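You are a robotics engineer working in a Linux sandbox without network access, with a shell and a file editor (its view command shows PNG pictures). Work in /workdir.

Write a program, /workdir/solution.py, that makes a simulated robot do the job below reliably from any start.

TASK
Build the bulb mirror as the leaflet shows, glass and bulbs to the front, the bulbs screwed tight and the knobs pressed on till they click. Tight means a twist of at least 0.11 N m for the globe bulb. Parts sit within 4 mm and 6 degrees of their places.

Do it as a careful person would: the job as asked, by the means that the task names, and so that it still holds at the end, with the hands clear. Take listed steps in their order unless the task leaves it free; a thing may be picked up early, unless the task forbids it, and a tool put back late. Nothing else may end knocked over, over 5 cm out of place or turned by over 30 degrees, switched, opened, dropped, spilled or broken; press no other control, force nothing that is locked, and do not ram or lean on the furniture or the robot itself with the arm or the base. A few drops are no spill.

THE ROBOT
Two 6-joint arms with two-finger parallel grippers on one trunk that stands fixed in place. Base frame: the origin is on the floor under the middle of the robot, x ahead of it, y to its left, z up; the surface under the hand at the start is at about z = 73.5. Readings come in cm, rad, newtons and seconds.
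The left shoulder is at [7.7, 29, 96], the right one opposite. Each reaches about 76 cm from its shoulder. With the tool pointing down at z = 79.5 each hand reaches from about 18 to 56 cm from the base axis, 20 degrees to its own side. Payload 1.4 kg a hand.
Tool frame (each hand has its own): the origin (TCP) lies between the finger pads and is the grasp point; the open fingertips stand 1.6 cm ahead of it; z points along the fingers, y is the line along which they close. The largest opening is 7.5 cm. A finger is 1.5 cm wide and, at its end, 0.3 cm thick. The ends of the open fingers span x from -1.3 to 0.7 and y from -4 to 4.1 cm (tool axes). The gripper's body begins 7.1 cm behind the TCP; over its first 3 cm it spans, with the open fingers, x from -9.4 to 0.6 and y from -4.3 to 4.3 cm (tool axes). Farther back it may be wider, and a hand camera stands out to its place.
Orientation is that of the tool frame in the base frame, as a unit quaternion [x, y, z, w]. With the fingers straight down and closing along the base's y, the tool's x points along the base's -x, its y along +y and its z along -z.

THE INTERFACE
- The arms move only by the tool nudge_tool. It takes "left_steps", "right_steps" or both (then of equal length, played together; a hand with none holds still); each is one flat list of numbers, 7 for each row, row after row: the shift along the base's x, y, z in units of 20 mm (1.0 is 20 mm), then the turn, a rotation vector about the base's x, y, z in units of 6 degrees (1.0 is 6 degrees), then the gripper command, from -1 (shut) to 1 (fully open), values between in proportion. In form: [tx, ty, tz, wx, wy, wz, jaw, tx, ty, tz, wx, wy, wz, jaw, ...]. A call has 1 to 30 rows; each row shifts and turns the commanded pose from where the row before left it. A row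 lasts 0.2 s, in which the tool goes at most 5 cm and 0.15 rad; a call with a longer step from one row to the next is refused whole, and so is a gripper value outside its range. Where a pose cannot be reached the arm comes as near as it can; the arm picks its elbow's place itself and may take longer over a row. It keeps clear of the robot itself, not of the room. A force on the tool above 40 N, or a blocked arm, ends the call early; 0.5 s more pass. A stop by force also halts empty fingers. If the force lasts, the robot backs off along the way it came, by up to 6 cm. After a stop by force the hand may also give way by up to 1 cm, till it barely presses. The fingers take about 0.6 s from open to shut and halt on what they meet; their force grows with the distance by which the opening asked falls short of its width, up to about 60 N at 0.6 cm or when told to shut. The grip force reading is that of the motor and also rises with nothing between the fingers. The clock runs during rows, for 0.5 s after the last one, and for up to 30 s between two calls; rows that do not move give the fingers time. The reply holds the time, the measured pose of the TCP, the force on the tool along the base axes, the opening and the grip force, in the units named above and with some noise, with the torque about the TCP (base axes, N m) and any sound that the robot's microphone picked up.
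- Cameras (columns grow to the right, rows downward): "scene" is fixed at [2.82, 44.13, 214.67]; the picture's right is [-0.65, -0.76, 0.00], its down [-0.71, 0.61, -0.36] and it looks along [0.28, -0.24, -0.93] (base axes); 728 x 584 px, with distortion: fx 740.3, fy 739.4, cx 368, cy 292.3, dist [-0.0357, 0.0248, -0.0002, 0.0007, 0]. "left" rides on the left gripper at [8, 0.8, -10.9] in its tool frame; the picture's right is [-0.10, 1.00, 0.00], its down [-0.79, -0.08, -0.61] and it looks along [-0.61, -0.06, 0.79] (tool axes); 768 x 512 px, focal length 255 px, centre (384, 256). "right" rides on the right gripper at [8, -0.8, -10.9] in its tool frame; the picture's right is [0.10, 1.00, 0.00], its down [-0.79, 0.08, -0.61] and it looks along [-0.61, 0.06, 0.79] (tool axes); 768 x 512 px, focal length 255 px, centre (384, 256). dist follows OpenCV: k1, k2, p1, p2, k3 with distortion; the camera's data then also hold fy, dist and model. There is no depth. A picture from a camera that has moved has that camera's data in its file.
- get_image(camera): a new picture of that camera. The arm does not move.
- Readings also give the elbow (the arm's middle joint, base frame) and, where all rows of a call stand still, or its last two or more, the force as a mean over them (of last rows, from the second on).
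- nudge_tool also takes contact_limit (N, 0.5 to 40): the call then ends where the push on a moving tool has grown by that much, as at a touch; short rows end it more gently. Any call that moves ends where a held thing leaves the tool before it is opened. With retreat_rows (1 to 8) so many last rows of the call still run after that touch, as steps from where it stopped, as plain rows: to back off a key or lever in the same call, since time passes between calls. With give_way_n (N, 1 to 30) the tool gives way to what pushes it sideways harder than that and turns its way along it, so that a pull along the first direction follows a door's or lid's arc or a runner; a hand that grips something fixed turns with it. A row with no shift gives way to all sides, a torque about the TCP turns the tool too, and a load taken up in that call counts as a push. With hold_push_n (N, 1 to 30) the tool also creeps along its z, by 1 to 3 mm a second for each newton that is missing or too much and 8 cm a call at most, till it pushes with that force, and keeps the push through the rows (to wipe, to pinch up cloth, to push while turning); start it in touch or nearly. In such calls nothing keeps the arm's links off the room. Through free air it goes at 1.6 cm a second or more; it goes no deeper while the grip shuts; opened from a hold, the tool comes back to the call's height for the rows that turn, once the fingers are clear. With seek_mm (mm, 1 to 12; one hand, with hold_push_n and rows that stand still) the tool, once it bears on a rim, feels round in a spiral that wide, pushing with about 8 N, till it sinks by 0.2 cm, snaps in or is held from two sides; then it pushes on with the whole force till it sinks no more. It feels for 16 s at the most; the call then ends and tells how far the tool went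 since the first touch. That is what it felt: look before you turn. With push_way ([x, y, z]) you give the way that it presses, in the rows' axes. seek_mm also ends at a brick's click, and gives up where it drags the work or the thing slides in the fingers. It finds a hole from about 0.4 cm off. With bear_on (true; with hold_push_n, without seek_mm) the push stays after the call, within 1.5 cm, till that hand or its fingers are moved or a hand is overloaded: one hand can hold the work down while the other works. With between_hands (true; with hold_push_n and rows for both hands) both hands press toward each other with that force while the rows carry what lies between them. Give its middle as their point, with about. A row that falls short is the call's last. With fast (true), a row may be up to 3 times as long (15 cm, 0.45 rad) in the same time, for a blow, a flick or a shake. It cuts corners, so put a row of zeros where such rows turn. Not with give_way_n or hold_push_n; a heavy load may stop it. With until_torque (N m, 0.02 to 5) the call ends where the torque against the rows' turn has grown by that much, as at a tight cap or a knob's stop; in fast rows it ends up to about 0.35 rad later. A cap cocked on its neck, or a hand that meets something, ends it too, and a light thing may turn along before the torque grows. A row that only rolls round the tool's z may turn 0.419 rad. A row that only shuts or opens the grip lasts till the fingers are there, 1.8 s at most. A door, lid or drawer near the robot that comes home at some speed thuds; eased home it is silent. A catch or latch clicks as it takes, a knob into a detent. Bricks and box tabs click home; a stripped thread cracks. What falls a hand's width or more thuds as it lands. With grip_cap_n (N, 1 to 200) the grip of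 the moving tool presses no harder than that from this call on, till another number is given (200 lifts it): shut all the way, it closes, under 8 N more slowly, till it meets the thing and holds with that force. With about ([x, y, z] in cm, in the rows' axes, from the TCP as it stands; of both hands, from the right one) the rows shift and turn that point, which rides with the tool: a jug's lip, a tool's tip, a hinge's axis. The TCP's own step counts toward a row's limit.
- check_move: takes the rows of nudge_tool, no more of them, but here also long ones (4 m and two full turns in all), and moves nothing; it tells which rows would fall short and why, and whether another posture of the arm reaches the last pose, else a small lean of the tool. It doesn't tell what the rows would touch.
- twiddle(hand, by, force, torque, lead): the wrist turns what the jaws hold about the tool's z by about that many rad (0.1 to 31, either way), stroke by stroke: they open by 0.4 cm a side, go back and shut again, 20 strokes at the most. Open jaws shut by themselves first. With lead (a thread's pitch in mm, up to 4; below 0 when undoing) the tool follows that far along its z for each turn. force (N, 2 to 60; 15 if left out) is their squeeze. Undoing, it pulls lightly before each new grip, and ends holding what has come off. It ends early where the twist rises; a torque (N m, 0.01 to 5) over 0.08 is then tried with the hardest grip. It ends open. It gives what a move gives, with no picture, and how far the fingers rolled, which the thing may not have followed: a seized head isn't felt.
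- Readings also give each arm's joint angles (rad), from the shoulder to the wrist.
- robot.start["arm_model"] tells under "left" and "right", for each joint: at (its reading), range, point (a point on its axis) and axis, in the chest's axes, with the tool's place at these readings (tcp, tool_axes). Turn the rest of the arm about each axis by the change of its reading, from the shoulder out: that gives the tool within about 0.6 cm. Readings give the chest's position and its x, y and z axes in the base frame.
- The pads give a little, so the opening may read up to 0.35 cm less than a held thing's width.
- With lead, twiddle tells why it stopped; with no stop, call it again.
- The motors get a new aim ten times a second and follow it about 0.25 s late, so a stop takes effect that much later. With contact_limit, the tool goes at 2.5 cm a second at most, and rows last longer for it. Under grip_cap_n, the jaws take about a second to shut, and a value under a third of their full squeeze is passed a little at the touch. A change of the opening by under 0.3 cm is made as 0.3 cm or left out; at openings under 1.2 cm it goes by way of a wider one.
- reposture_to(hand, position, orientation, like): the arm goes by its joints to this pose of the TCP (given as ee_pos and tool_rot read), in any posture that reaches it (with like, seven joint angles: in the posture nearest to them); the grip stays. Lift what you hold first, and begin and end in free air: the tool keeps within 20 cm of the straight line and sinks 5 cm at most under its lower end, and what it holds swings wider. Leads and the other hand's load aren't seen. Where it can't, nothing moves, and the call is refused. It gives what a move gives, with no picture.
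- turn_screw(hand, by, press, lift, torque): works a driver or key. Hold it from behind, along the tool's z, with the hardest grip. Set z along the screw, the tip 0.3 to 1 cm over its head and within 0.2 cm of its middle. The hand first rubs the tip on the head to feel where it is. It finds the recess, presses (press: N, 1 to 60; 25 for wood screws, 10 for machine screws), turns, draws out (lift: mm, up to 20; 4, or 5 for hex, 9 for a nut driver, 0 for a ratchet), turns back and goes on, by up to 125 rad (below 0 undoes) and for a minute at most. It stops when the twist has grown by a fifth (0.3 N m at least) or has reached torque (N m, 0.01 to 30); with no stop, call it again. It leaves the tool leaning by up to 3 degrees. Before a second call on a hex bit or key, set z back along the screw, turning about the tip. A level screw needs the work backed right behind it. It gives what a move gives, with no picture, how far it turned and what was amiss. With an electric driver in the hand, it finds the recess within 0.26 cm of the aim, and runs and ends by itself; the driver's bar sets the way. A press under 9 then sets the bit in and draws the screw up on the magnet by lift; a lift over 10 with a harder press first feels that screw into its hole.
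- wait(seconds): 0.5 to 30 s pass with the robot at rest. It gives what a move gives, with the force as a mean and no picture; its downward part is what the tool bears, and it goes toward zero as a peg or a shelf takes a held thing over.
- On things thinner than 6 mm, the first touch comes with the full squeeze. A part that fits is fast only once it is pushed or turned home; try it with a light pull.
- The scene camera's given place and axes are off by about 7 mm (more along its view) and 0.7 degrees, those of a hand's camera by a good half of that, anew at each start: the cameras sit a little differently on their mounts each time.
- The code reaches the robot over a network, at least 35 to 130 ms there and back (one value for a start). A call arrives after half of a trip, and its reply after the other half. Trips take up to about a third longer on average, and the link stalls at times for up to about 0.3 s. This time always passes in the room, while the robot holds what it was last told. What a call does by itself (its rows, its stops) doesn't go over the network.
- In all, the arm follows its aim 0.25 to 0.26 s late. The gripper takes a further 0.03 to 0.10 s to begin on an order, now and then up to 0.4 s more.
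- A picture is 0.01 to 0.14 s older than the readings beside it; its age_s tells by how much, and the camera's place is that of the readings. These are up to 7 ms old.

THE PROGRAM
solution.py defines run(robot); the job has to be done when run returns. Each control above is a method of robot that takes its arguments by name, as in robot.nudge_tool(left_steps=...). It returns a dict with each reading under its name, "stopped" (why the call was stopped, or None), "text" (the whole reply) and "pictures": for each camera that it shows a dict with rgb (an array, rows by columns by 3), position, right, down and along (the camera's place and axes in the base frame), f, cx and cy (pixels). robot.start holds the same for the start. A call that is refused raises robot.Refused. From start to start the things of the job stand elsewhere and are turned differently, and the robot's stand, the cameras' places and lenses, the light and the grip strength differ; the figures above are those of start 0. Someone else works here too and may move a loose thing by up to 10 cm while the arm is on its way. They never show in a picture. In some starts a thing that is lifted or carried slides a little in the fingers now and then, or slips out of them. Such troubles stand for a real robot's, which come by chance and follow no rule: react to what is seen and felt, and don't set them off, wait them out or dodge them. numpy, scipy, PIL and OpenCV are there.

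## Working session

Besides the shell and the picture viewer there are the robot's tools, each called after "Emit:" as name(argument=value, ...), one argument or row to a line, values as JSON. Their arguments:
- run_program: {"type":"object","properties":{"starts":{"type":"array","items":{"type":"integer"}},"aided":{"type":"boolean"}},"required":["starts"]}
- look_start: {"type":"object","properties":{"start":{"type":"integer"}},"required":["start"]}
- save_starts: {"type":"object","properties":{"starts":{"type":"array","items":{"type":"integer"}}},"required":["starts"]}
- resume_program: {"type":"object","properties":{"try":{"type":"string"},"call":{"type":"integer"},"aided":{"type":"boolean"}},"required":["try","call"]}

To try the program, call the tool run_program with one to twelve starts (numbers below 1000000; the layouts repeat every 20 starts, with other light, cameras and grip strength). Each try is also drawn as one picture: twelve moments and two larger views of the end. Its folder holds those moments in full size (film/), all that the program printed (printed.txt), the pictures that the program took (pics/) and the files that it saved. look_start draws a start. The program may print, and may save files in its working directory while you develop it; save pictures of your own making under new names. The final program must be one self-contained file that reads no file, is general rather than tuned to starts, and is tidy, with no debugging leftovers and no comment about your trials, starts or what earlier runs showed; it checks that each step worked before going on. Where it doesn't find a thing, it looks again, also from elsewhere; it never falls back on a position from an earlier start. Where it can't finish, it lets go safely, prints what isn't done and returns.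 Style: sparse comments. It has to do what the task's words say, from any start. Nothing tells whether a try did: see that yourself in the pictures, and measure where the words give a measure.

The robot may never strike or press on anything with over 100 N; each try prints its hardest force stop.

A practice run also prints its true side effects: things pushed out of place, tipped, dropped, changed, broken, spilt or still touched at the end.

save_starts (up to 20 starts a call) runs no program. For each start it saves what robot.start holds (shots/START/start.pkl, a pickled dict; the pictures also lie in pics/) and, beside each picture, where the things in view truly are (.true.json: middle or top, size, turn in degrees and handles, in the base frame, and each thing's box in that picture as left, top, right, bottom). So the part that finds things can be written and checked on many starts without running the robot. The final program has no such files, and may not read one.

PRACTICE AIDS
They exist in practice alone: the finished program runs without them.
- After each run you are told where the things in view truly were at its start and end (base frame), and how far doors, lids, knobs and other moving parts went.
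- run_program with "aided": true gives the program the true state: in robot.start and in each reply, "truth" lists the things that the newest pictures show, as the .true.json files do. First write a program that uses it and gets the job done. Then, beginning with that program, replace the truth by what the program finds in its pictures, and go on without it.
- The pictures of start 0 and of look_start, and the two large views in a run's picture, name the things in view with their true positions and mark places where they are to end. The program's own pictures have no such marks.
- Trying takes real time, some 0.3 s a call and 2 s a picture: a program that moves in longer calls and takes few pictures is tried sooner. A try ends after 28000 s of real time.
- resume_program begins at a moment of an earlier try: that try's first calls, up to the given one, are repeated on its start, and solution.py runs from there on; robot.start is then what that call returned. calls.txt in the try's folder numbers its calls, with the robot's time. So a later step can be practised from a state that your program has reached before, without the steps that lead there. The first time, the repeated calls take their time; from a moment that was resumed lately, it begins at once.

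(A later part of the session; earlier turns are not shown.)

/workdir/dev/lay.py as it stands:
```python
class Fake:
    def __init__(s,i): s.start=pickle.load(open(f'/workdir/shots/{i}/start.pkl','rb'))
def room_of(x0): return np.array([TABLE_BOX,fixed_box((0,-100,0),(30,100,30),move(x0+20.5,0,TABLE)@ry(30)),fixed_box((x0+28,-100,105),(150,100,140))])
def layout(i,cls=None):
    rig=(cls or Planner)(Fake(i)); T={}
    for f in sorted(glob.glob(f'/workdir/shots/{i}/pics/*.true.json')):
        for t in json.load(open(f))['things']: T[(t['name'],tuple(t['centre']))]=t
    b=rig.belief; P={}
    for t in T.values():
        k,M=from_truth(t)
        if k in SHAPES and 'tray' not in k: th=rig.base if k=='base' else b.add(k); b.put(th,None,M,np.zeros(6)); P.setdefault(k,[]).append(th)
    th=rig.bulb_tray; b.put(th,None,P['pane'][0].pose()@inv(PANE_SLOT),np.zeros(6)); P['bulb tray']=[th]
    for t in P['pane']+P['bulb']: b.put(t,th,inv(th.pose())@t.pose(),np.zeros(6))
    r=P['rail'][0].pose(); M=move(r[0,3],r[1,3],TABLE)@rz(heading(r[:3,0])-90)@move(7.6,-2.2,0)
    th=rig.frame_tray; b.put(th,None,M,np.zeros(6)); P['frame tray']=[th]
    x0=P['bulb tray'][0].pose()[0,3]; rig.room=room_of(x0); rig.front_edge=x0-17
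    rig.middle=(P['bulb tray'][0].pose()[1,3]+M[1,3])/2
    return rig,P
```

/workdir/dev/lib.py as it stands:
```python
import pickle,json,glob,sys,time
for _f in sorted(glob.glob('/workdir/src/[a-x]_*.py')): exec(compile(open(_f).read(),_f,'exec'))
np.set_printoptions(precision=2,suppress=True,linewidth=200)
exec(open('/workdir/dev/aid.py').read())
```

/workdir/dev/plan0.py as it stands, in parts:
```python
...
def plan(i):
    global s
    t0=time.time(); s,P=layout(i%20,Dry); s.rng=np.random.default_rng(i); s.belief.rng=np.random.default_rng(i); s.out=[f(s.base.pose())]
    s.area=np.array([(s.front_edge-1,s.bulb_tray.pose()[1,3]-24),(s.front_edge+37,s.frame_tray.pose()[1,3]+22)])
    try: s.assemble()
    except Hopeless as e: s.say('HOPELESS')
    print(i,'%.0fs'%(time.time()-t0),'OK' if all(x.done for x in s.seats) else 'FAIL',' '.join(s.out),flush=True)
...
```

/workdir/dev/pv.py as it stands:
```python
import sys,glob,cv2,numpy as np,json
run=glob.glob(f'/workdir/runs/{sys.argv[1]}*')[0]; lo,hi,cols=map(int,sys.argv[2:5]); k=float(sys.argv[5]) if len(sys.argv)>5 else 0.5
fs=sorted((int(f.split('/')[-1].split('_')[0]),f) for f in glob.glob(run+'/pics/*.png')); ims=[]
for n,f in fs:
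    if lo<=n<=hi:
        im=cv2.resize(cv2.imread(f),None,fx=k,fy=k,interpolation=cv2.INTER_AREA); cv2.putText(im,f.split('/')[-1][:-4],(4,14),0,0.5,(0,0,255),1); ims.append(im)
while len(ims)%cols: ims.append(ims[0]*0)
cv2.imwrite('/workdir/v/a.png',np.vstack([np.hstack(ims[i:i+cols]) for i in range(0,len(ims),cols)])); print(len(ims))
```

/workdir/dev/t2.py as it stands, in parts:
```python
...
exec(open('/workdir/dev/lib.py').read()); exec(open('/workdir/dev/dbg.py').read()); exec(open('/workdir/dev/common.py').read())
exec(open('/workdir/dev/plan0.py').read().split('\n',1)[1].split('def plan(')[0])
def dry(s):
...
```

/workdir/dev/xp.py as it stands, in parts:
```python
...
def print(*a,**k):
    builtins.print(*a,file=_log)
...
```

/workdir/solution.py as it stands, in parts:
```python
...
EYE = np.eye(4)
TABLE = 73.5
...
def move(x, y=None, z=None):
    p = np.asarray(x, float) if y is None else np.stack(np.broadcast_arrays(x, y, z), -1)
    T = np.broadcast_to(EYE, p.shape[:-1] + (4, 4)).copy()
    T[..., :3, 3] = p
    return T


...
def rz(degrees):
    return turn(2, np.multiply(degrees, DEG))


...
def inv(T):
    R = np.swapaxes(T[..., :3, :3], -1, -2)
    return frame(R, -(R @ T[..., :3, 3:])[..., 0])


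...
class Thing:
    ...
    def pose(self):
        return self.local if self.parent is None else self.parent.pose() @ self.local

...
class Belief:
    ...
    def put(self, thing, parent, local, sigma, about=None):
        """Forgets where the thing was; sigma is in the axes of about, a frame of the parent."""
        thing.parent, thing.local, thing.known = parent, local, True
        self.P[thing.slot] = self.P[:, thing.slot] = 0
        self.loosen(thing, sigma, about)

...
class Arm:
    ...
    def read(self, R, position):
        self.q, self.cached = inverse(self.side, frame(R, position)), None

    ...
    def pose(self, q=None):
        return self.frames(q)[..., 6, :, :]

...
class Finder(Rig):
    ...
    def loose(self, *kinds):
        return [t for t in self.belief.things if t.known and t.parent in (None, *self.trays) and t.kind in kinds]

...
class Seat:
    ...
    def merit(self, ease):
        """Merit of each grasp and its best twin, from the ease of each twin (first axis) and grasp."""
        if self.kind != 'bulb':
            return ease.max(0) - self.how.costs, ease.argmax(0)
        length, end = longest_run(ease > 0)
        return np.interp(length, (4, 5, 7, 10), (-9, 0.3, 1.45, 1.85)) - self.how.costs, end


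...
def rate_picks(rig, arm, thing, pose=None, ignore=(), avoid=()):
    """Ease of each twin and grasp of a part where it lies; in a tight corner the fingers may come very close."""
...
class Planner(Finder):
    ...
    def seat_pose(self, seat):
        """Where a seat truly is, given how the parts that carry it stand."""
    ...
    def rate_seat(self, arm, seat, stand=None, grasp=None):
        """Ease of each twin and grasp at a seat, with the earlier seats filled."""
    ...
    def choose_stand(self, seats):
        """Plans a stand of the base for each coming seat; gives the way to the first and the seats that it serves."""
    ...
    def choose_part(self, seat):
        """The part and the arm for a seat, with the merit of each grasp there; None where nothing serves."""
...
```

View /workdir/runs/041_start217/film.png

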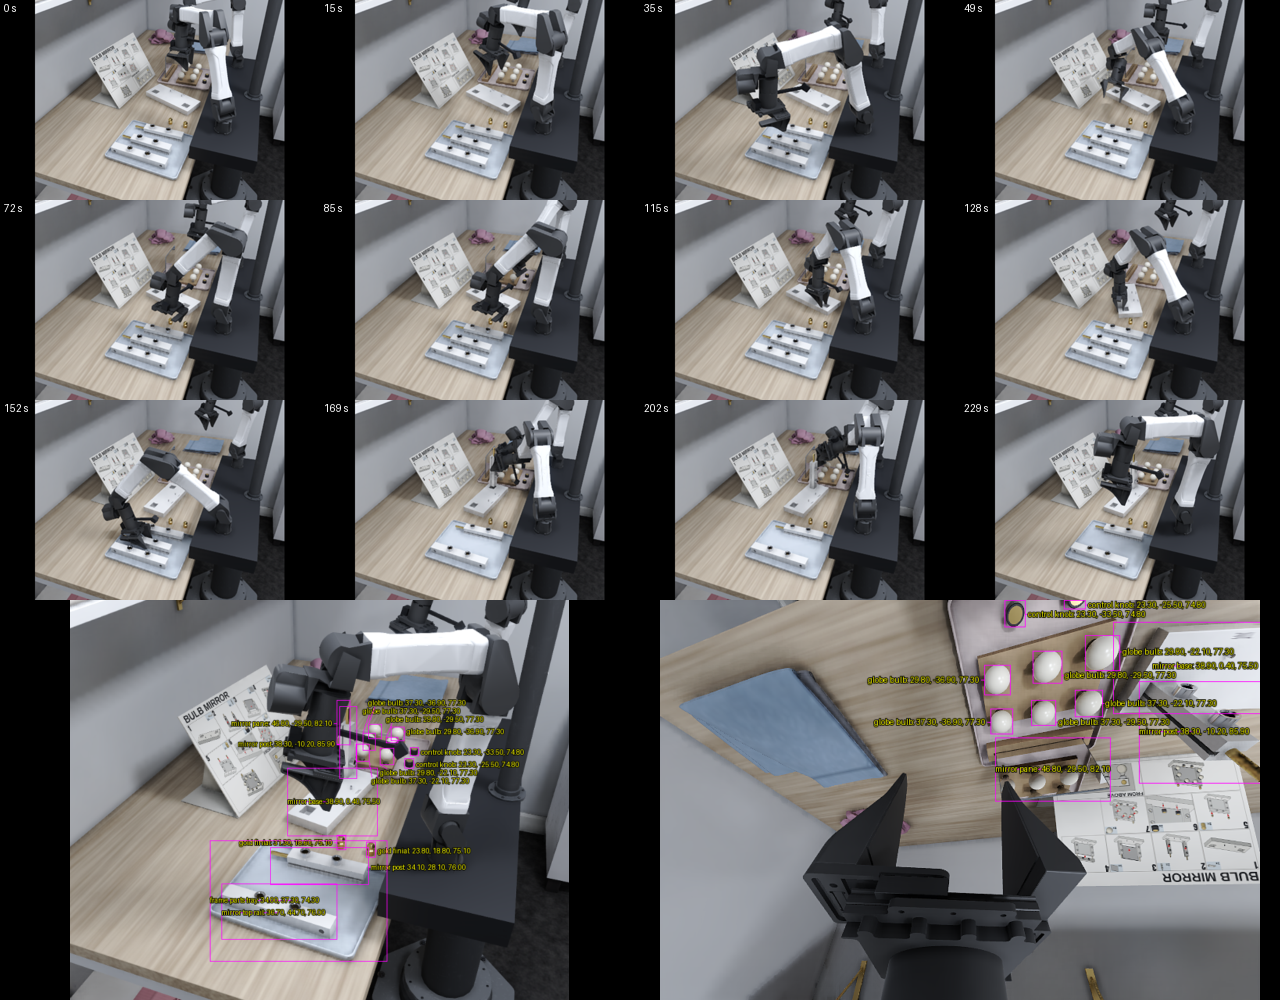

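View /workdir/runs/041_start209/film.png

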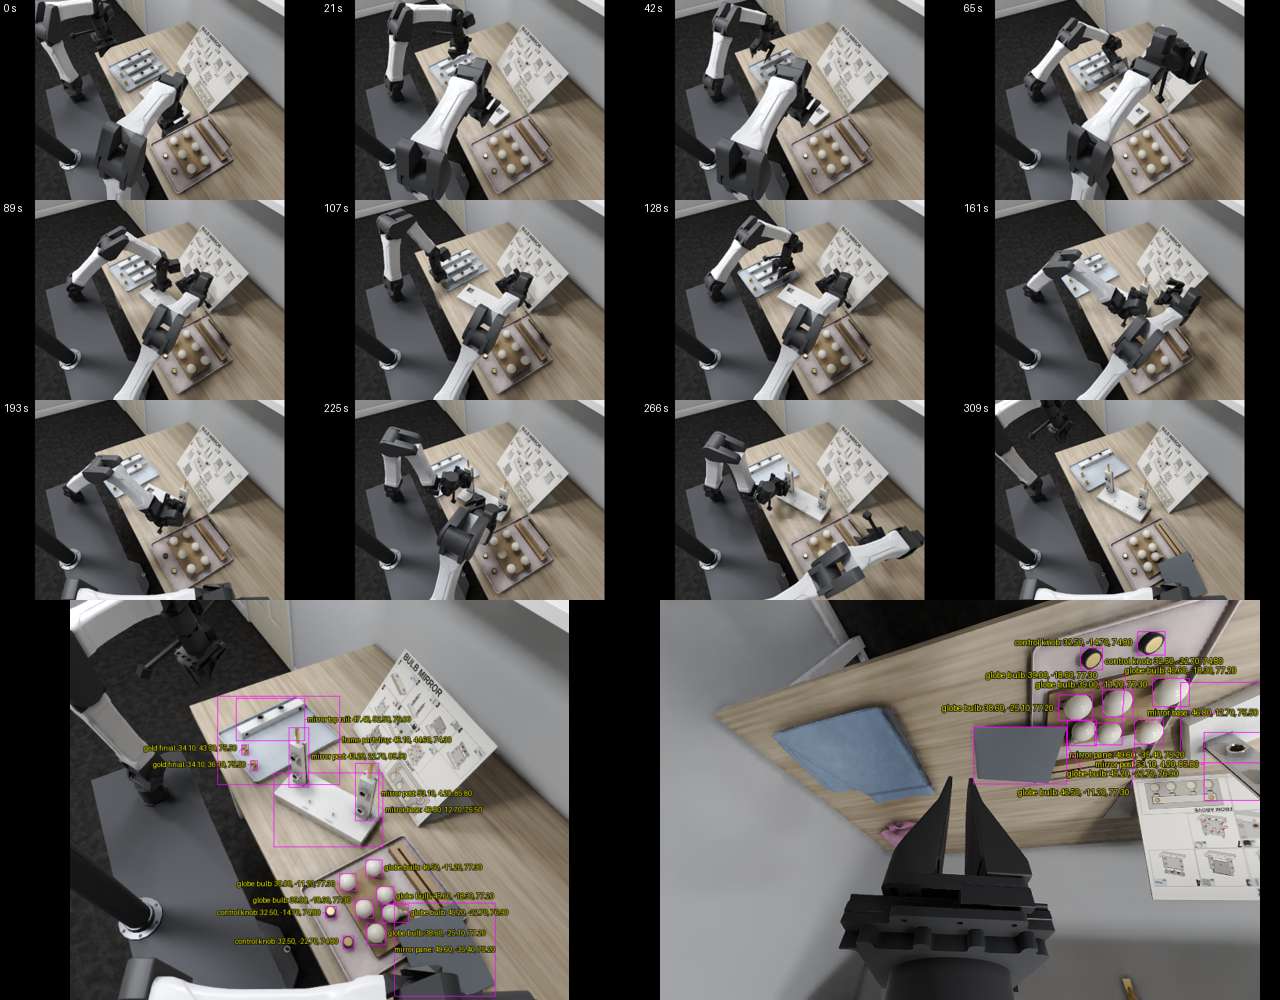

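View /workdir/runs/041_start201/film.png

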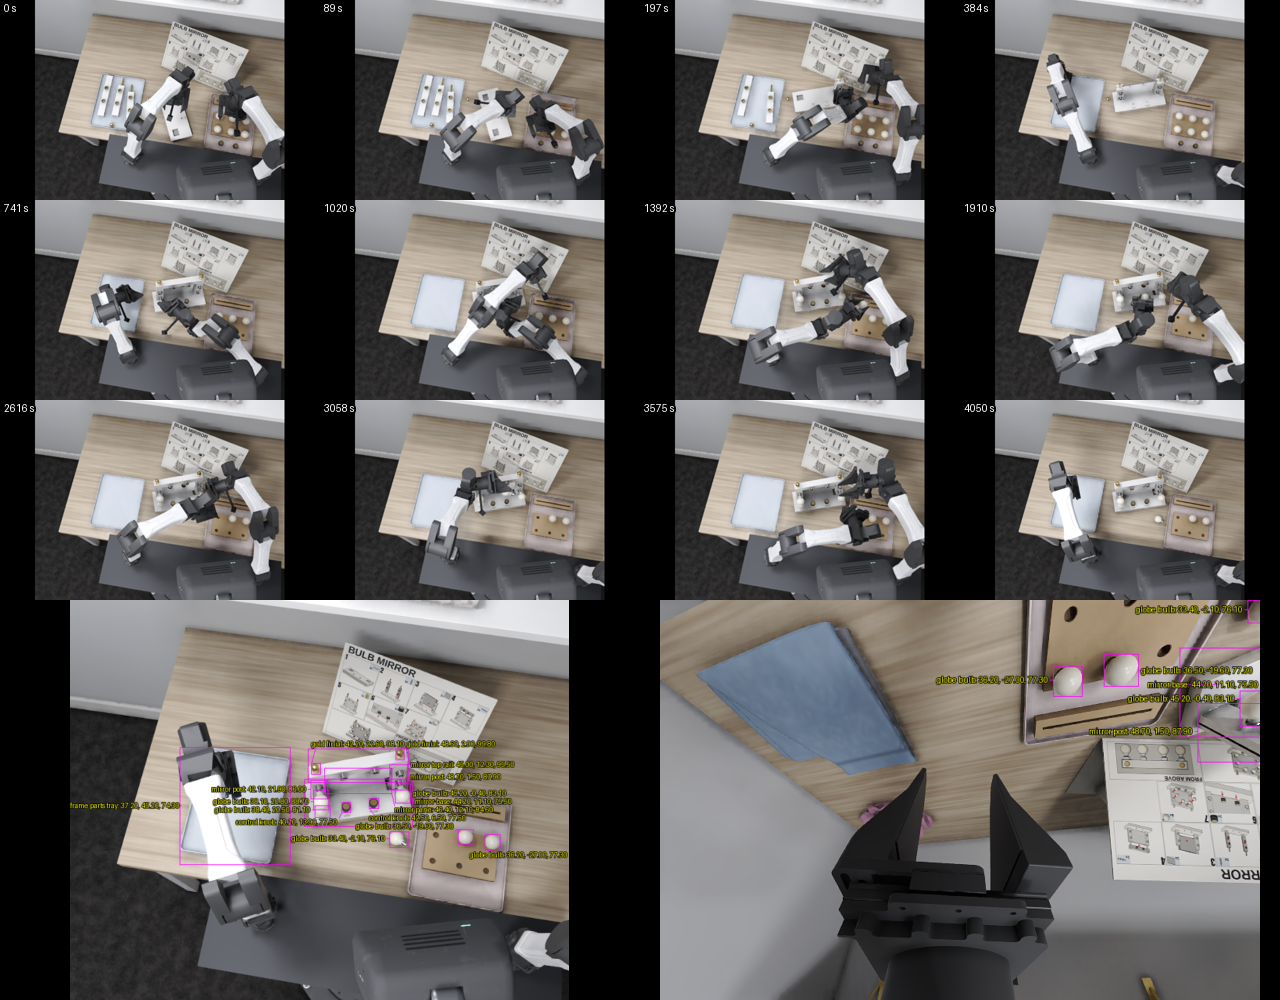

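```bash
cd /workdir && cat dev/planall.sh; f=$(grep -o "dev/[a-z_0-9]*\.py" dev/planall.sh | head -1); cat $f | head -70; grep -n "def choose_stand" -A62 solution.py; grep -n "def choose_part" -A24 solution.py; grep -n "def rate_picks" -A32 solution.py; grep -n "^SPARE" -A2 solution.py; timeout 20 python dev/pv.py 041_start209 160 201 4 0.45
```

```text
cd /workdir; o=${1:-0}; (timeout 560 python dev/plan0.py $(seq $o $((o+${2:-20}/2-1))) > /tmp/a.txt 2>&1 &  timeout 560 python dev/plan0.py $(seq $((o+${2:-20}/2)) $((o+${2:-20}-1))) > /tmp/b.txt 2>&1; wait); cat /tmp/a.txt /tmp/b.txt > /tmp/c.txt; grep -c OK /tmp/c.txt; grep "FAIL\|TROUBLE\|Error" /tmp/c.txt | cut -c1-330 | head -8
exec(open('/workdir/dev/lib.py').read()); exec(open('/workdir/dev/lay.py').read())
f=lambda T:'(%.0f,%.0f|%.0f)'%(*T[:2,3],heading(T[:3,1]))
class Dry(Builder):
    def say(s,w): s.out.append(w)
    def note(s,tag,*w):
        if tag=='stand': s.say('STAND(%.0f,%.0f|%.0f)x%d'%(*w[0],w[1],w[2]))
        if tag=='trouble':
            s.say('TROUBLE[%s]'%w[0]); s.n=getattr(s,'n',0)+1
            if s.n>5: raise Hopeless('many')
    def noise(s,a,b): r=s.rng; return move(*r.normal(0,a,2),0)@rz(r.normal(0,b))
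    def drag(s,thing,way):
        handles,width=(wall_handles(),2.25) if thing is s.base else (rim_handles(),0.5)
        arm,h,n=s.choose_handle(thing,way,*handles,width+1.2)
        if n<min(4,len(way)): raise NoPlan('no hand can move the '+thing.kind)
        s.say('%s%s%d/%d'%('d' if thing is s.base else 'tray',arm.name[0],n,len(way))); thing.local=way[n-1]@s.noise(0.25,0.8)
    def shove(s,k,length):
        arm,h,n=s.rate_push(level(s.base.pose()),k,length)
        s.base.local=s.base.local@PUSH_ARCS[k,n]@s.noise(0.25+0.025*n,1+0.12*n); s.say('p%s%d'%(arm.name[0],n)+f(s.base.local))
    def pick(s,arm,thing,j):
        s.belief.respin(thing,HANDLING[thing.kind].twins[rate_picks(s,arm,thing)[:,j].argmax()]); thing.origin=thing.pose()
        s.belief.put(thing,arm,inv(HANDLING[thing.kind].grasps[j]),np.zeros(6))
    def put_down(s,arm,thing,pose): s.say('relay'); s.belief.put(thing,None,pose,np.zeros(6))
    def hand_over(s,arm,thing,merit):
        how=HANDLING[thing.kind]; i,j,T=s.plan_handover(thing,arm,merit,rate_picks(s,s.other(arm),thing).max(0)-how.costs); s.say('hand'); thing.origin=thing.pose()
        s.belief.put(thing,arm,inv(how.grasps[j]),np.zeros(6))
    def fit(s,arm,seat,thing):
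        span=s.orient(arm,seat,thing); s.say(seat.kind[:2]+arm.name[0].upper()+(str(span) if seat.kind=='bulb' else ''))
        s.belief.put(thing,s.base,seat.local,np.zeros(6)); seat.thing=thing; seat.done=True
    def back_off(s): pass
    def inspect(s): pass
def plan(i):
    global s
    t0=time.time(); s,P=layout(i%20,Dry); s.rng=np.random.default_rng(i); s.belief.rng=np.random.default_rng(i); s.out=[f(s.base.pose())]
    s.area=np.array([(s.front_edge-1,s.bulb_tray.pose()[1,3]-24),(s.front_edge+37,s.frame_tray.pose()[1,3]+22)])
    try: s.assemble()
    except Hopeless as e: s.say('HOPELESS')
    print(i,'%.0fs'%(time.time()-t0),'OK' if all(x.done for x in s.seats) else 'FAIL',' '.join(s.out),flush=True)
if __name__=='__main__':
    for i in map(int,sys.argv[1:]): plan(i)
1783:    def choose_stand(self, seats):
1784-        """Plans a stand of the base for each coming seat; gives the way to the first and the seats that it serves."""
1785-        small, here, bare = self.loose(*SMALL), self.base.pose(), not self.seats[0].done
1786-        T = self.stands(small)
1787-        T = np.concatenate([[here], T[norm(planar(inv(here) @ T)) > 1.3]])
1788-        supplies, merits = self.supplies(seats), np.ones((len(seats), len(T)))
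1789-        for row, seat, supply in zip(merits, seats, supplies):
1790-            if seat.kind not in ('knob', 'finial'):
1791-                allowed = np.flatnonzero(self.presentable(T) | (seat.kind != 'bulb'))
1792-                row[:] = -9
1793-                for part in np.array_split(allowed, len(allowed) // 100 + 1):
1794-                    row[part] = self.reach_merits(seat, supply, T[part])
1795-        trips = 1.2 + cdist(T[:, :2, 3], T[:, :2, 3]) / 30 + 1.2 * cdist(T[:, :2, 0], T[:, :2, 0])
1796-        # With a post in it the base can only be pushed, and no hand gets behind it where it stands far away.
1797-        back = 6 * ((T[:, None, 0, 3] > 41) & (T[:, None, 0, 3] > T[:, 0, 3] + 1.5))
1798-        first = 0.35 * trips[0] if bare else 1.3 * (trips + back)[0]
1799-        trips, first = (costs + 0.7 * ~self.fits(T, [], 0.8) for costs in (trips + back, first))
1800-        np.fill_diagonal(trips, 0)
1801-        first[0] = 0.8 * seats[0].misfits
1802-        checked = merits < -2
1803-        for attempt in range(90):
1804-            values = np.where(merits > -2, merits + (0.1 + attempt / 100) * checked, -30)
1805-            plan = best_sequence(values, first, trips, [1.3 + 2 * (a.kind == b.kind) for a, b in zip(seats, seats[1:])])
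1806-            count = leading(np.diff(plan) == 0) + 1
1807-            fresh = [(i, k) for i, k in enumerate(plan[:count if attempt > 15 else None]) if not checked[i, k]]
1808-            for i, k in fresh:
1809-                checked[i, k], merits[i, k] = True, self.stand_merit(seats[i], supplies[i], T[k], k > 0 or bare)
1810-            if not fresh and merits[0, plan[0]] > -2:
1811-                way = self.drag_way(T[plan[0]], small) if plan[0] else T[:1]
1812-                if way is not None and (plan[0] == 0 or self.can_move(way)):
1813-                    return way, seats[:count]
1814-                first[plan[0]] = 99
1815-                if (first == 99).sum() > 24:
1816-                    break
1817-        raise NoPlan(f'there is no place for the mirror from which a {seats[0].kind} can be fitted')
1818-
1819-    def can_move(self, way):
1820-        """Whether a hand can set the base on its way: by a grip while it is bare, else by a push."""
1821-        if self.seats[0].done:
1822-            return self.plan_push(way[-1]) is not None
1823-        return self.choose_handle(self.base, way, *wall_handles(), WALL + 1.2)[2] >= min(4, len(way))
1824-
1825-    def drag_way(self, goal, ignore):
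1826-        """Close poses along which the base can slide to a goal, or None."""
1827-        start, rng = level(self.base.pose()), self.belief.rng
1828-        yaw = wrap(heading(goal[:3, 0]) - heading(start[:3, 0]))
1829-        best, berth = None, min(self.leeway(start, ignore) - 0.2, 0.1)
1830-        for attempt in range(60):
1831-            centres = [start[:3, 3], goal[:3, 3]]
1832-            shares = [0, 1]
1833-            if attempt:
1834-                ahead = max(goal[0, 3] + rng.normal(0, 4), self.front_edge + 6)
1835-                via = np.r_[ahead, self.middle + rng.normal(0, 2), TABLE]
1836-                centres[1:1], shares[1:1] = [via, via], [rng.random() * 0.3, 1 - rng.random() * 0.3]
1837-            knots = np.c_[centres, np.array(shares) * yaw / 4]
1838-            knots = np.vstack([knots[:1]] + [subdivide(a, b, 0.7)[1:] for a, b in zip(knots, knots[1:])])
1839-            way = move(knots[:, :3]) @ rz(heading(start[:3, 0]) + knots[:, 3] * 4)
1840-            if self.fits(way[2:], ignore, berth).all():
1841-                cost = len(way) + 30 * (not self.fits(way[2:], [], 0.1).all()) \
1842-                    + 20 * (not self.fits(way[4:], ignore, 0.7).all() if len(way) > 4 else 0)
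1843-                if best is None or cost < best[0]:
1844-                    best = cost, way
1845-                if cost == len(way) and not attempt:
1909:    def choose_part(self, seat):
1910-        """The part and the arm for a seat, with the merit of each grasp there; None where nothing serves."""
1911-        merits = {arm: seat.merit(self.rate_seat(arm, seat))[0] for arm in self.belief.arms}
1912-        options = []
1913-        for thing in self.loose(seat.kind):
1914-            for arm, costs in self.supply_costs(thing).items():
1915-                score = (merits[arm] - costs).max()
1916-                if score > -2:
1917-                    options.append((score - 0.8 * seat.tried.count((thing, arm)), thing, arm, merits[arm]))
1918-        return max(options, key=lambda option: option[0])[1:] if options else None
1919-
1920-    def plan_handover(self, thing, arm, merit, gives):
1921-        """The giver's grasp, this hand's grasp and the pose in which a part changes hands."""
1922-        how, giver, rng = HANDLING[thing.kind], self.other(arm), self.belief.rng
1923-        boxes = np.vstack([self.obstacles(arm, [thing], other_arm=False), TRUNK])
1924-        pairs = np.argwhere(how.pairings() & (gives > -6)[:, None] & (merit > -2))
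1925-        count = 2500
1926-        for i, j in pairs[np.argsort(-gives[pairs[:, 0]] - merit[pairs[:, 1]])][:80]:
1927-            tilt = 14 if thing.kind == 'pane' else 60
1928-            T = move(rng.uniform((27, -20, 86), (52, 25, 104), (count, 3))) @ rz(rng.uniform(0, 360, count)) \
1929-                @ rx(rng.normal(0, tilt, count)) @ ry(rng.normal(0, tilt, count)) @ move(-centre_of(thing))
1930-            q = [hand.solve(T[:, None] @ G @ move(0, 0, [0, -4])) for hand, G in zip((giver, arm), how.grasps[[i, j]])]
1931-            room = np.minimum(joint_room(q[0]).min(1), joint_room(q[1]).min(1))
1932-            order = np.argsort(-np.minimum(room, 14) - 40 * T[:, 2, 2] * (thing.kind == 'pane'))
1933-            for k in order[room[order] > 6][:60]:
1603:def rate_picks(rig, arm, thing, pose=None, ignore=(), avoid=()):
1604-    """Ease of each twin and grasp of a part where it lies; in a tight corner the fingers may come very close."""
1605-    how, pose = HANDLING[thing.kind], pick_pose(thing) if pose is None else pose
1606-    T = pose @ how.twins[:, None] @ how.grasps
1607-    poses = stack(T, T @ move(0, 0, -2), T @ move(0, 0, -4), move(Z * LIFT) @ T)
1608-    boxes = [rig.obstacles(arm, [thing, *ignore], other_arm=False), *avoid]
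1609-    boxes += [thing.boxes(pose)] * (thing.kind != 'pane')
1610-    ease = comfort(rig, arm, poses, np.vstack(boxes), how.width + spare_for(thing))
1611-    for brush in (0.1, 0.25) * (thing.kind != 'pane'):
1612-        if ease.max() < 0:
1613-            ease = np.minimum(comfort(rig, arm, poses, padded(np.vstack(boxes), -brush), how.width + 0.9), 0.3)
1614-    return ease
1615-
1616-
1617-def vantages(rig, arm, points, boxes, blinds, near, count):
1618-    """Free joint readings from which the arm's camera sees the points, with the share seen and the eye."""
1619-    rng, middle = rig.belief.rng, points.mean(0)
1620-    q = rng.uniform(LOW, HIGH, (count, 6))
1621-    T = rz(heading(middle - arm.shoulder[:3, 3]) + rng.normal(0, 15, count)) @ ry(rng.uniform(-10, 115, count)) \
1622-        @ turn(2, q[:, 4] - np.pi / 2) @ turn(0, q[:, 5]) @ FLANGE @ arm.mount
1623-    pixel = np.c_[rng.uniform(130, 640, count), rng.uniform(70, 260, count)]
1624-    pixel[:, 1] = np.where(abs(pixel[:, 0] - CENTRE[0]) < 190, 35 + pixel[:, 1] / 2, pixel[:, 1])
1625-    sight = unit(np.c_[(pixel - CENTRE) / FOCAL, np.ones(count)])
1626-    T[:, :3, 3] = middle - (T[:, :3, :3] @ sight[..., None])[..., 0] * rng.uniform(*near, (count, 1))
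1627-    q = arm.solve(T @ inv(arm.mount))
1628-    keep = np.flatnonzero((joint_room(q) > 5) & (T[:, 2, 3] > TABLE + 6))[:900]
1629-    thing = rig.held(arm)
1630-    keep = keep[rig.clearance(arm, q[keep], boxes, load=thing and (thing, thing.local)) > 1.4][:250]
1631-    mask, seen = hand_mask(arm.mount, arm.gap), []
1632-    for camera in T[keep]:
1633-        uv, depth = project(camera, points)
1634-        seen.append(((depth > 0) & (sample(mask, uv) == 0)
1635-                     & ~blocked(camera[:3, 3], points, blinds, np.full(len(blinds), -0.1))).mean())
1485:SPARE = {'post': 2.0, 'rail': 2.0, 'pane': 2.2, 'bulb': 1.6, 'knob': 1.0, 'finial': 1.0}
1486-LIFT, WALL, RIM, LEAN = 4, 2.25, 0.5, rx(4)
1487-
8
```

View /workdir/v/a.png

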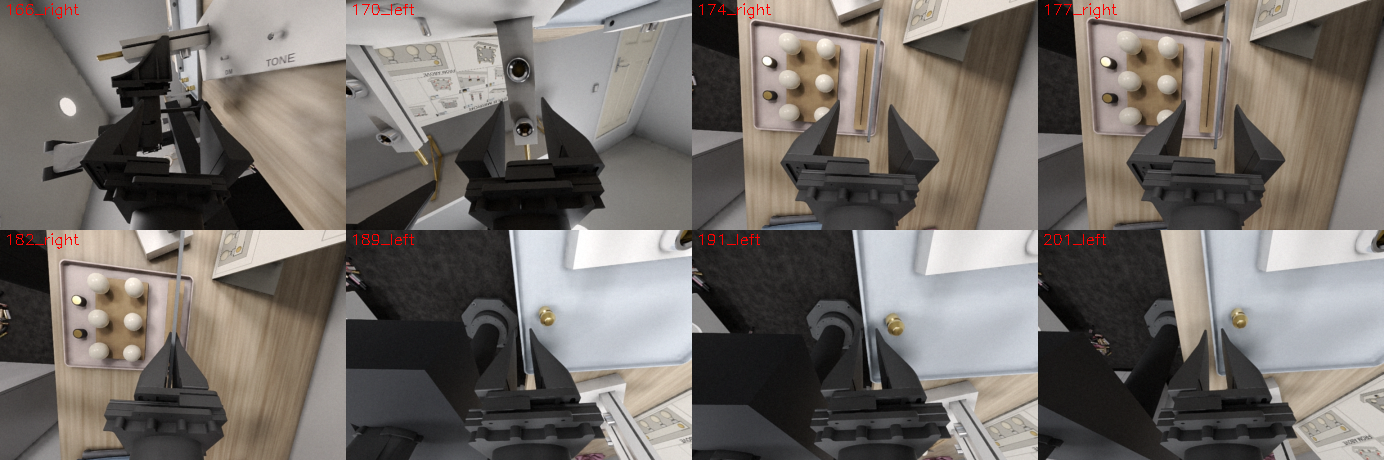

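```bash
cd /workdir && cat > dev/p217.py <<'EOF'
exec(open('/workdir/dev/plan0.py').read().split("def plan(i)")[0])
s,P=layout(17,Dry); s.rng=np.random.default_rng(0); s.out=[]
s.area=np.array([(s.front_edge-1,s.bulb_tray.pose()[1,3]-24),(s.front_edge+37,s.frame_tray.pose()[1,3]+22)])
s.base.local=move(38.9,0.4,TABLE)@rz(-101)
posts=sorted(s.loose('post'),key=lambda t:-t.pose()[1,3])
k=int(np.argmin([s.seat_pose(x)[1,3] for x in s.seats[:2]])); print('first seat',k)
s.belief.put(posts[0],s.base,s.seats[k].local,np.zeros(6)); s.seats[k].thing=posts[0]; s.seats[k].done=True
seat=s.seats[1-k]; t=posts[1]; L0=t.local.copy(); print(t.pose().round(1))
for dy in (0,0.15,0.3,-0.15,-0.3):
    t.local=inv(t.parent.pose() if t.parent else EYE)@move(0,dy,0)@(t.parent.pose() if t.parent else EYE)@L0
    print(dy,[(a.name,rate_picks(s,a,t).max(0).round(1)) for a in s.belief.arms],'choice',s.choose_part(seat) is not None,flush=True)
t.local=L0
print([(a.name,seat.merit(s.rate_seat(a,seat))[0].round(1)) for a in s.belief.arms])
try: print(s.choose_stand([x for x in s.seats if not x.done])[0][-1].round(1))
except Failed as e: print('FAIL',e)
EOF
timeout 70 python dev/p217.py 2>&1 | cut -c1-420 | tail -40; grep -n "def supply_costs" -A28 solution.py; grep -n "def supplies" -A16 solution.py; timeout 15 python dev/pv.py 041_start217 100 133 3 0.55
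```

```text
[[ 0.   0.   1.  22.6]
 [-1.   0.   0.  28.1]
 [ 0.  -1.   0.  75.4]
 [ 0.   0.   0.   1. ]]
0 [('left', array([-9. , -9. , -9. , -9. , -9. , -9. , -9. , -9. , -9. , -9. , -9. , -9. , -9. , -9. , -9. , -9. , -9. , -9. , -9. , -9. , -9. , -9. , -9. , -9. , -9. , -9. , -9. , -9. , -9. , -9. , -9. , -9. ,
       -9. , -9. , -9. , -9. , -9. , -9. , -9. , -9. , -9. , -9. , -9. , -9. , -9. , -9. , -9. , -9. , -9. , -9. , -9. , -9. , -9. , -9. , -9. , -9. , -9. , -9. , -9. , -9. , -9. , -9. , -9. , -9. ,
       -9. , -9. , -9. , -9. , -9. , -9. , -9. , -9. , -9. , -9. , -9. , -9. , -9. , -9. , -9. , -9. , -9. ,  1.3, -9. ,  1.3, -9. ,  1.3, -9. , -9. , -9. , -9. , -9. , -9. , -9. ])), ('right', array([-9., -9., -9., -9., -9., -9., -9., -9., -9., -9., -9., -9., -9., -9., -9., -9., -9., -9., -9., -9., -9., -9., -9., -9., -9., -9., -9., -9., -9., -9., -9., -9., -9., -9., -9., -9., -9., -9.,
       -9., -9., -9., -9., -9., -9., -9., -9., -9., -9., -9., -9., -9., -9., -9., -9., -9., -9., -9., -9., -9., -9., -9., -9., -9., -9., -9., -9., -9., -9., -9., -9., -9., -9., -9., -9., -9., -9.,
       -9., -9., -9., -9., -9., -9., -9., -9., -9., -9., -9., -9., -9., -9., -9., -9., -9.]))] choice True
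0.15 [('left', array([-9. , -9. , -9. , -9. , -9. , -9. , -9. , -9. , -9. , -9. , -9. , -9. , -9. , -9. , -9. , -9. , -9. , -9. , -9. , -9. , -9. , -9. , -9. ,  1.3, -9. , -9. , -9. , -9. , -9. , -9. , -9. , -9. ,
       -9. , -9. , -9. , -9. , -9. , -9. , -9. , -9. , -9. , -9. , -9. , -9. , -9. , -9. , -9. , -9. , -9. , -9. , -9. , -9. , -9. , -9. , -9. , -9. , -9. , -9. , -9. , -9. , -9. , -9. , -9. , -9. ,
       -9. , -9. , -9. , -9. , -9. , -9. , -9. , -9. , -9. , -9. , -9. , -9. , -9. , -9. ,  1.4,  1.4, -9. ,  1.4, -9. ,  1.5, -9. ,  1.4, -9. , -9. , -9. , -9. , -9. , -9. , -9. ])), ('right', array([-9., -9., -9., -9., -9., -9., -9., -9., -9., -9., -9., -9., -9., -9., -9., -9., -9., -9., -9., -9., -9., -9., -9., -9., -9., -9., -9., -9., -9., -9., -9., -9., -9., -9., -9., -9., -9., -9.,
       -9., -9., -9., -9., -9., -9., -9., -9., -9., -9., -9., -9., -9., -9., -9., -9., -9., -9., -9., -9., -9., -9., -9., -9., -9., -9., -9., -9., -9., -9., -9., -9., -9., -9., -9., -9., -9., -9.,
       -9., -9., -9., -9., -9., -9., -9., -9., -9., -9., -9., -9., -9., -9., -9., -9., -9.]))] choice True
0.3 [('left', array([-9. , -9. , -9. , -9. , -9. , -9. ,  1.3, -9. ,  1.3, -9. ,  1.3, -9. , -9. , -9. , -9. , -9. , -9. , -9. , -9. , -9. , -9. ,  1.4, -9. ,  1.5, -9. ,  1.4, -9. , -9. , -9. , -9. , -9. , -9. ,
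       -9. , -9. , -9. , -9. , -9. , -9. , -9. , -9. , -9. , -9. , -9. , -9. , -9. , -9. , -9. , -9. , -9. , -9. , -9. , -9. , -9. , -9. , -9. , -9. , -9. , -9. , -9. , -9. , -9. , -9. , -9. , -9. ,
       -9. , -9. , -9. , -9. , -9. , -9. , -9. , -9. , -9. , -9. , -9. , -9. , -9. , -9. ,  1.5,  1.5, -9. ,  1.5, -9. ,  1.6, -9. ,  1.4, -9. , -9. , -9. , -9. , -9. , -9. , -9. ])), ('right', array([-9., -9., -9., -9., -9., -9., -9., -9., -9., -9., -9., -9., -9., -9., -9., -9., -9., -9., -9., -9., -9., -9., -9., -9., -9., -9., -9., -9., -9., -9., -9., -9., -9., -9., -9., -9., -9., -9.,
       -9., -9., -9., -9., -9., -9., -9., -9., -9., -9., -9., -9., -9., -9., -9., -9., -9., -9., -9., -9., -9., -9., -9., -9., -9., -9., -9., -9., -9., -9., -9., -9., -9., -9., -9., -9., -9., -9.,
       -9., -9., -9., -9., -9., -9., -9., -9., -9., -9., -9., -9., -9., -9., -9., -9., -9.]))] choice True
-0.15 [('left', array([-9. , -9. , -9. , -9. , -9. , -9. ,  0.3, -9. ,  0.3, -9. ,  0.3, -9. ,  0.3, -9. , -9. , -9. , -9. , -9. , -9. , -9. , -9. ,  0.3, -9. ,  0.3, -9. ,  0.3, -9. ,  0.3, -9. , -9. , -9. , -9. ,
       -9. , -9. , -9. , -9. , -9. , -9. , -9. , -9. , -9. , -9. , -9. , -9. , -9. , -9. , -9. , -9. , -9. , -9. , -9. , -9. , -9. , -9. , -9. , -9. , -9. , -9. , -9. , -9. , -9. , -9. , -9. , -9. ,
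       -9. , -9. , -9. , -9. , -9. , -9. , -9. , -9. , -9. , -9. , -9. , -9. , -9. , -9. ,  0.3,  0.3, -9. ,  0.3, -9. ,  0.3, -9. ,  0.3, -9. ,  0.3, -9. , -9. , -9. , -9. , -9. ])), ('right', array([-9., -9., -9., -9., -9., -9., -9., -9., -9., -9., -9., -9., -9., -9., -9., -9., -9., -9., -9., -9., -9., -9., -9., -9., -9., -9., -9., -9., -9., -9., -9., -9., -9., -9., -9., -9., -9., -9.,
       -9., -9., -9., -9., -9., -9., -9., -9., -9., -9., -9., -9., -9., -9., -9., -9., -9., -9., -9., -9., -9., -9., -9., -9., -9., -9., -9., -9., -9., -9., -9., -9., -9., -9., -9., -9., -9., -9.,
       -9., -9., -9., -9., -9., -9., -9., -9., -9., -9., -9., -9., -9., -9., -9., -9., -9.]))] choice True
-0.3 [('left', array([-9. , -9. , -9. , -9. , -9. , -9. ,  0.3, -9. ,  0.3, -9. ,  0.3, -9. ,  0.3, -9. , -9. , -9. , -9. , -9. , -9. , -9. , -9. ,  0.3, -9. ,  0.3, -9. ,  0.3, -9. ,  0.3, -9. , -9. , -9. , -9. ,
       -9. , -9. , -9. , -9. , -9. , -9. , -9. , -9. , -9. , -9. , -9. , -9. , -9. , -9. , -9. , -9. , -9. , -9. , -9. , -9. , -9. , -9. , -9. , -9. , -9. , -9. , -9. , -9. , -9. , -9. , -9. , -9. ,
       -9. , -9. , -9. , -9. , -9. , -9. , -9. , -9. , -9. , -9. , -9. , -9. , -9. , -9. ,  0.3,  0.3, -9. ,  0.3, -9. ,  0.3, -9. ,  0.3, -9. ,  0.3, -9. , -9. , -9. , -9. , -9. ])), ('right', array([-9., -9., -9., -9., -9., -9., -9., -9., -9., -9., -9., -9., -9., -9., -9., -9., -9., -9., -9., -9., -9., -9., -9., -9., -9., -9., -9., -9., -9., -9., -9., -9., -9., -9., -9., -9., -9., -9.,
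       -9., -9., -9., -9., -9., -9., -9., -9., -9., -9., -9., -9., -9., -9., -9., -9., -9., -9., -9., -9., -9., -9., -9., -9., -9., -9., -9., -9., -9., -9., -9., -9., -9., -9., -9., -9., -9., -9.,
       -9., -9., -9., -9., -9., -9., -9., -9., -9., -9., -9., -9., -9., -9., -9., -9., -9.]))] choice True
[('left', array([ -9.8,  -9.8,  -9.7,  -9.7,  -9.6,  -9.6,  -9.5,  -9.5,  -9.4,  -9.4,  -9.3,  -9.3,   1.6,  -9.2,   1.5,  -9.3,  -9.4,  -9.7,  -9.6,  -9.5,  -9.5,  -9.4,  -9.4,  -9.3,  -9.3,  -9.2,  -9.2,
         1.7,  -9.1,   1.6,  -9.2,  -9.3,  -9.7,  -9.6,  -9.5,  -9.5,  -9.4,  -9.4,  -9.3,  -9.3,  -9.2,  -9.2,   1.3,   1.6,   1.6,   1.6,   1.5,  -9.7,  -9.6,  -9.5,  -9.5,  -9.4,  -9.4,  -9.3,
        -9.3,  -9.2,  -9.2,  -9.1,  -9.1,  -9.2,  -9.2,  -9.3,  -9.7,  -9.6,  -9.5,  -9.5,  -9.4,  -9.4,  -9.3,  -9.3,  -9.2,  -9.2,  -9.1,  -9.1,  -9.2,  -9.2,  -9.3, -10. ,  -9.9,  -9.8,  -9.8,
        -9.7,  -9.7,  -9.6,  -9.6,   1.2,  -9.5,   1.4,  -9.4,   1.3,  -9.5,  -9.6,  -9.7])), ('right', array([ -9.8,  -9.8,  -9.7,  -9.7,  -9.6,  -9.6,  -9.5,  -9.5,  -9.4,  -9.4,  -9.3,  -9.3,   1.6,  -9.2,   1.5,  -9.3,   0.7,  -9.7,  -9.6,  -9.5,  -9.5,  -9.4,  -9.4,  -9.3,  -9.3,   1.2,  -9.2,
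         1.7,  -9.1,   1.6,  -9.2,   0.8,  -9.7,  -9.6,  -9.5,  -9.5,  -9.4,  -9.4,  -9.3,  -9.3,  -9.2,  -9.2,  -9.1,  -9.1,  -9.2,  -9.2,  -9.3,  -9.7,  -9.6,  -9.5,  -9.5,  -9.4,  -9.4,  -9.3,
        -9.3,  -9.2,  -9.2,  -9.1,  -9.1,  -9.2,  -9.2,  -9.3,  -9.7,  -9.6,  -9.5,  -9.5,  -9.4,  -9.4,  -9.3,  -9.3,  -9.2,  -9.2,  -9.1,  -9.1,  -9.2,  -9.2,  -9.3, -10. ,  -9.9,  -9.8,  -9.8,
        -9.7,  -9.7,   0.6,  -9.6,   1. ,  -9.5,   1.4,  -9.4,   1.3,  -9.5,   0.6,   0.6]))]
[[-0.2  1.   0.  38.9]
 [-1.  -0.2  0.   0.4]
 [ 0.   0.   1.  73.5]
 [ 0.   0.   0.   1. ]]
1708:    def supply_costs(self, thing, ignore=(), pull=None):
1709-        """For each arm, what it costs to get a part into each grasp."""
1710-        if pull is None:
1711-            each = [self.supply_costs(thing, ignore, pull) for pull in self.pulls(thing)]
1712-            return {arm: np.min([costs[arm] for costs in each], 0) for arm in self.belief.arms}
1713-        how, carrier, costs = HANDLING[thing.kind], thing.parent or thing, {}
1714-        home = carrier.local
1715-        carrier.local = home @ move(0, -pull, 0)
1716-        ease = {arm: rate_picks(self, arm, thing, ignore=ignore).max(0) for arm in self.belief.arms}
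1717-        carrier.local = home
1718-        direct = {arm: np.where(ease[arm] > 0, np.maximum(1.4 - ease[arm], 0) / 2, 20) for arm in ease}
1719-        for arm in self.belief.arms:
1720-            if thing.kind in SMALL or thing.kind == 'rail':
1721-                regrasp = 1.0 + direct[arm].min() if thing.kind in ('knob', 'finial') else 20
1722-            else:
1723-                passed = 2.3 + 0.2 * how.costs + direct[self.other(arm)]
1724-                regrasp = np.where(how.pairings(), passed[:, None], 20).min(0)
1725-            costs[arm] = np.minimum(direct[arm], regrasp) + (0.4 + abs(pull) / 40) * (pull != 0)
1726-        return costs
1727-
1728-    def supplies(self, seats):
1729-        """The supply costs for each of the coming seats, with the easiest parts used first."""
1730-        costs, gone = [], []
1731-        for kind, group in itertools.groupby(seats, lambda seat: seat.kind):
1732-            parts, count = self.loose(kind), len(list(group))
1733-            each = sorted((self.supply_costs(thing, gone) for thing in parts),
1734-                          key=lambda cost: sum(c.mean() for c in cost.values()))
1735-            costs += (each + [{arm: np.zeros(1) for arm in self.belief.arms}] * count)[:count]
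1736-            gone += parts
1728:    def supplies(self, seats):
1729-        """The supply costs for each of the coming seats, with the easiest parts used first."""
1730-        costs, gone = [], []
1731-        for kind, group in itertools.groupby(seats, lambda seat: seat.kind):
1732-            parts, count = self.loose(kind), len(list(group))
1733-            each = sorted((self.supply_costs(thing, gone) for thing in parts),
1734-                          key=lambda cost: sum(c.mean() for c in cost.values()))
1735-            costs += (each + [{arm: np.zeros(1) for arm in self.belief.arms}] * count)[:count]
1736-            gone += parts
1737-        return costs
1738-
1739-    def stands(self, ignore):
1740-        """Poses of the base on the free table between the trays."""
1741-        x, y, yaw = grid(self.front_edge + np.arange(6, 34, 2), self.middle + np.arange(-10, 11, 2),
1742-                         np.arange(-60, 61, 10))
1743-        T = move(x, y, TABLE) @ rz(yaw - 90)
1744-        parts = [t.boxes() for t in self.loose('post', 'rail')] + [TRUNK]
9
```

View /workdir/v/a.png

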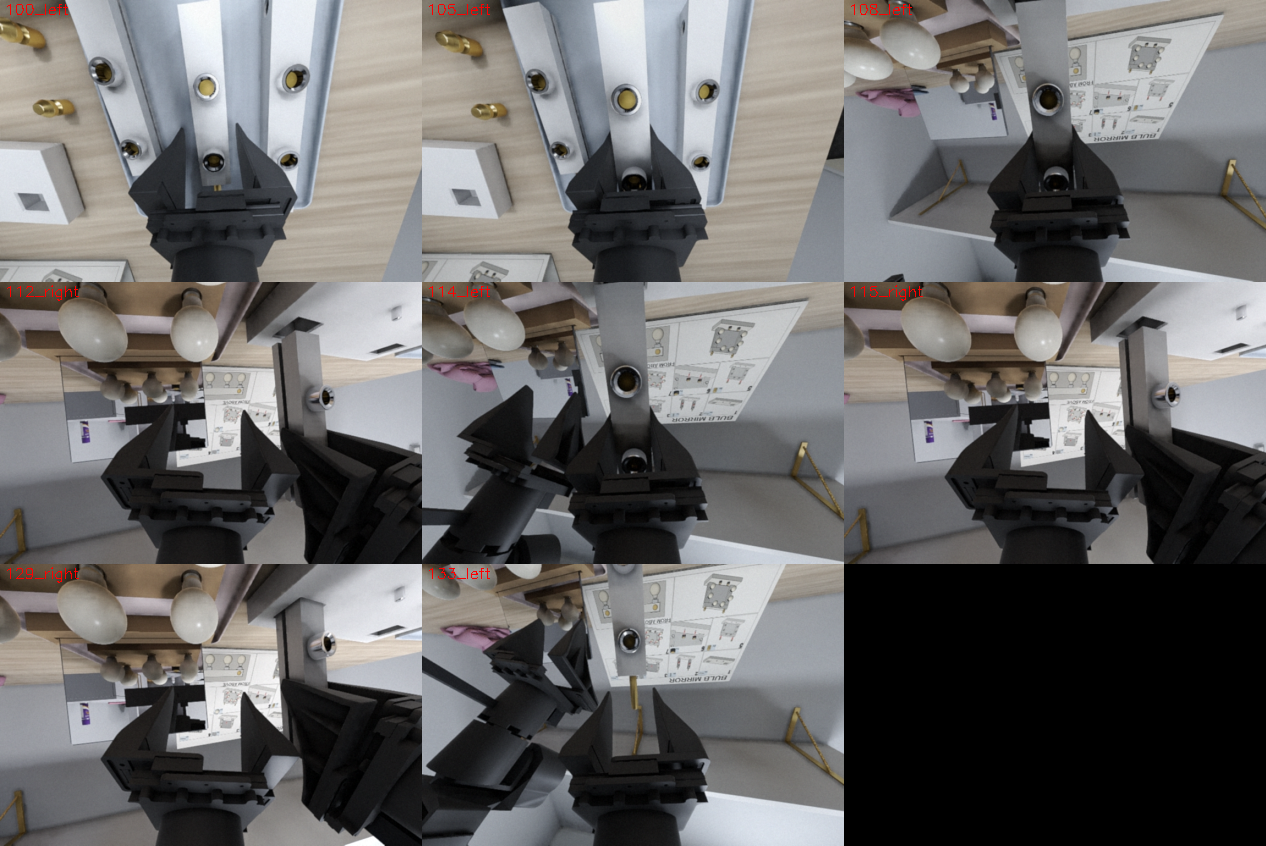

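```bash
cd /workdir && python - <<'EOF'
s=open('dev/p217.py').read().split("for dy in")[0].replace("print(t.pose().round(1))","pass")
s+='''
Pp=t.parent.pose() if t.parent else EYE
for yaw in (0,0.6,-0.6):
    row=[]
    for dy in (-0.7,-0.5,-0.3,-0.12,-0.08,-0.04,0,0.05):
        c=(Pp@L0)@move(0,0,11.5); c=move(c[:3,3])
        t.local=inv(Pp)@move(0,dy,0)@c@rz(yaw)@inv(c)@Pp@L0
        e=rate_picks(s,s.belief.arms[0],t).max(0)
        row.append('%g:%d%s'%(dy,(e>0).sum(),'y' if s.choose_part(seat) is not None else 'N'))
    print(yaw,*row,flush=True)
'''
open('dev/p217b.py','w').write(s)
EOF
time timeout 50 python dev/p217b.py 2>&1 | cut -c1-200 | tail; grep -n "retrying" solution.py; cmp solution.py dev/final_b.py && echo same
```

```text
first seat 0
0 -0.7:7y -0.5:8y -0.3:14y -0.12:14y -0.08:14y -0.04:14y 0:3y 0.05:5y
0.6 -0.7:1N -0.5:8y -0.3:13y -0.12:14y -0.08:14y -0.04:1N 0:5y 0.05:5y
-0.6 -0.7:7y -0.5:10y -0.3:14y -0.12:14y -0.08:14y -0.04:14y 0:3y 0.05:5y
1663:        self.retrying, self.doubted = False, []
1702:        if tray is None or thing.kind in SMALL and not (thing.kind == 'bulb' and self.retrying):
2927:        self.retrying, seat.attempts = seat.attempts > 0, seat.attempts + 1
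same
real	0m2.361s
user	0m2.310s
sys	0m0.153s
```

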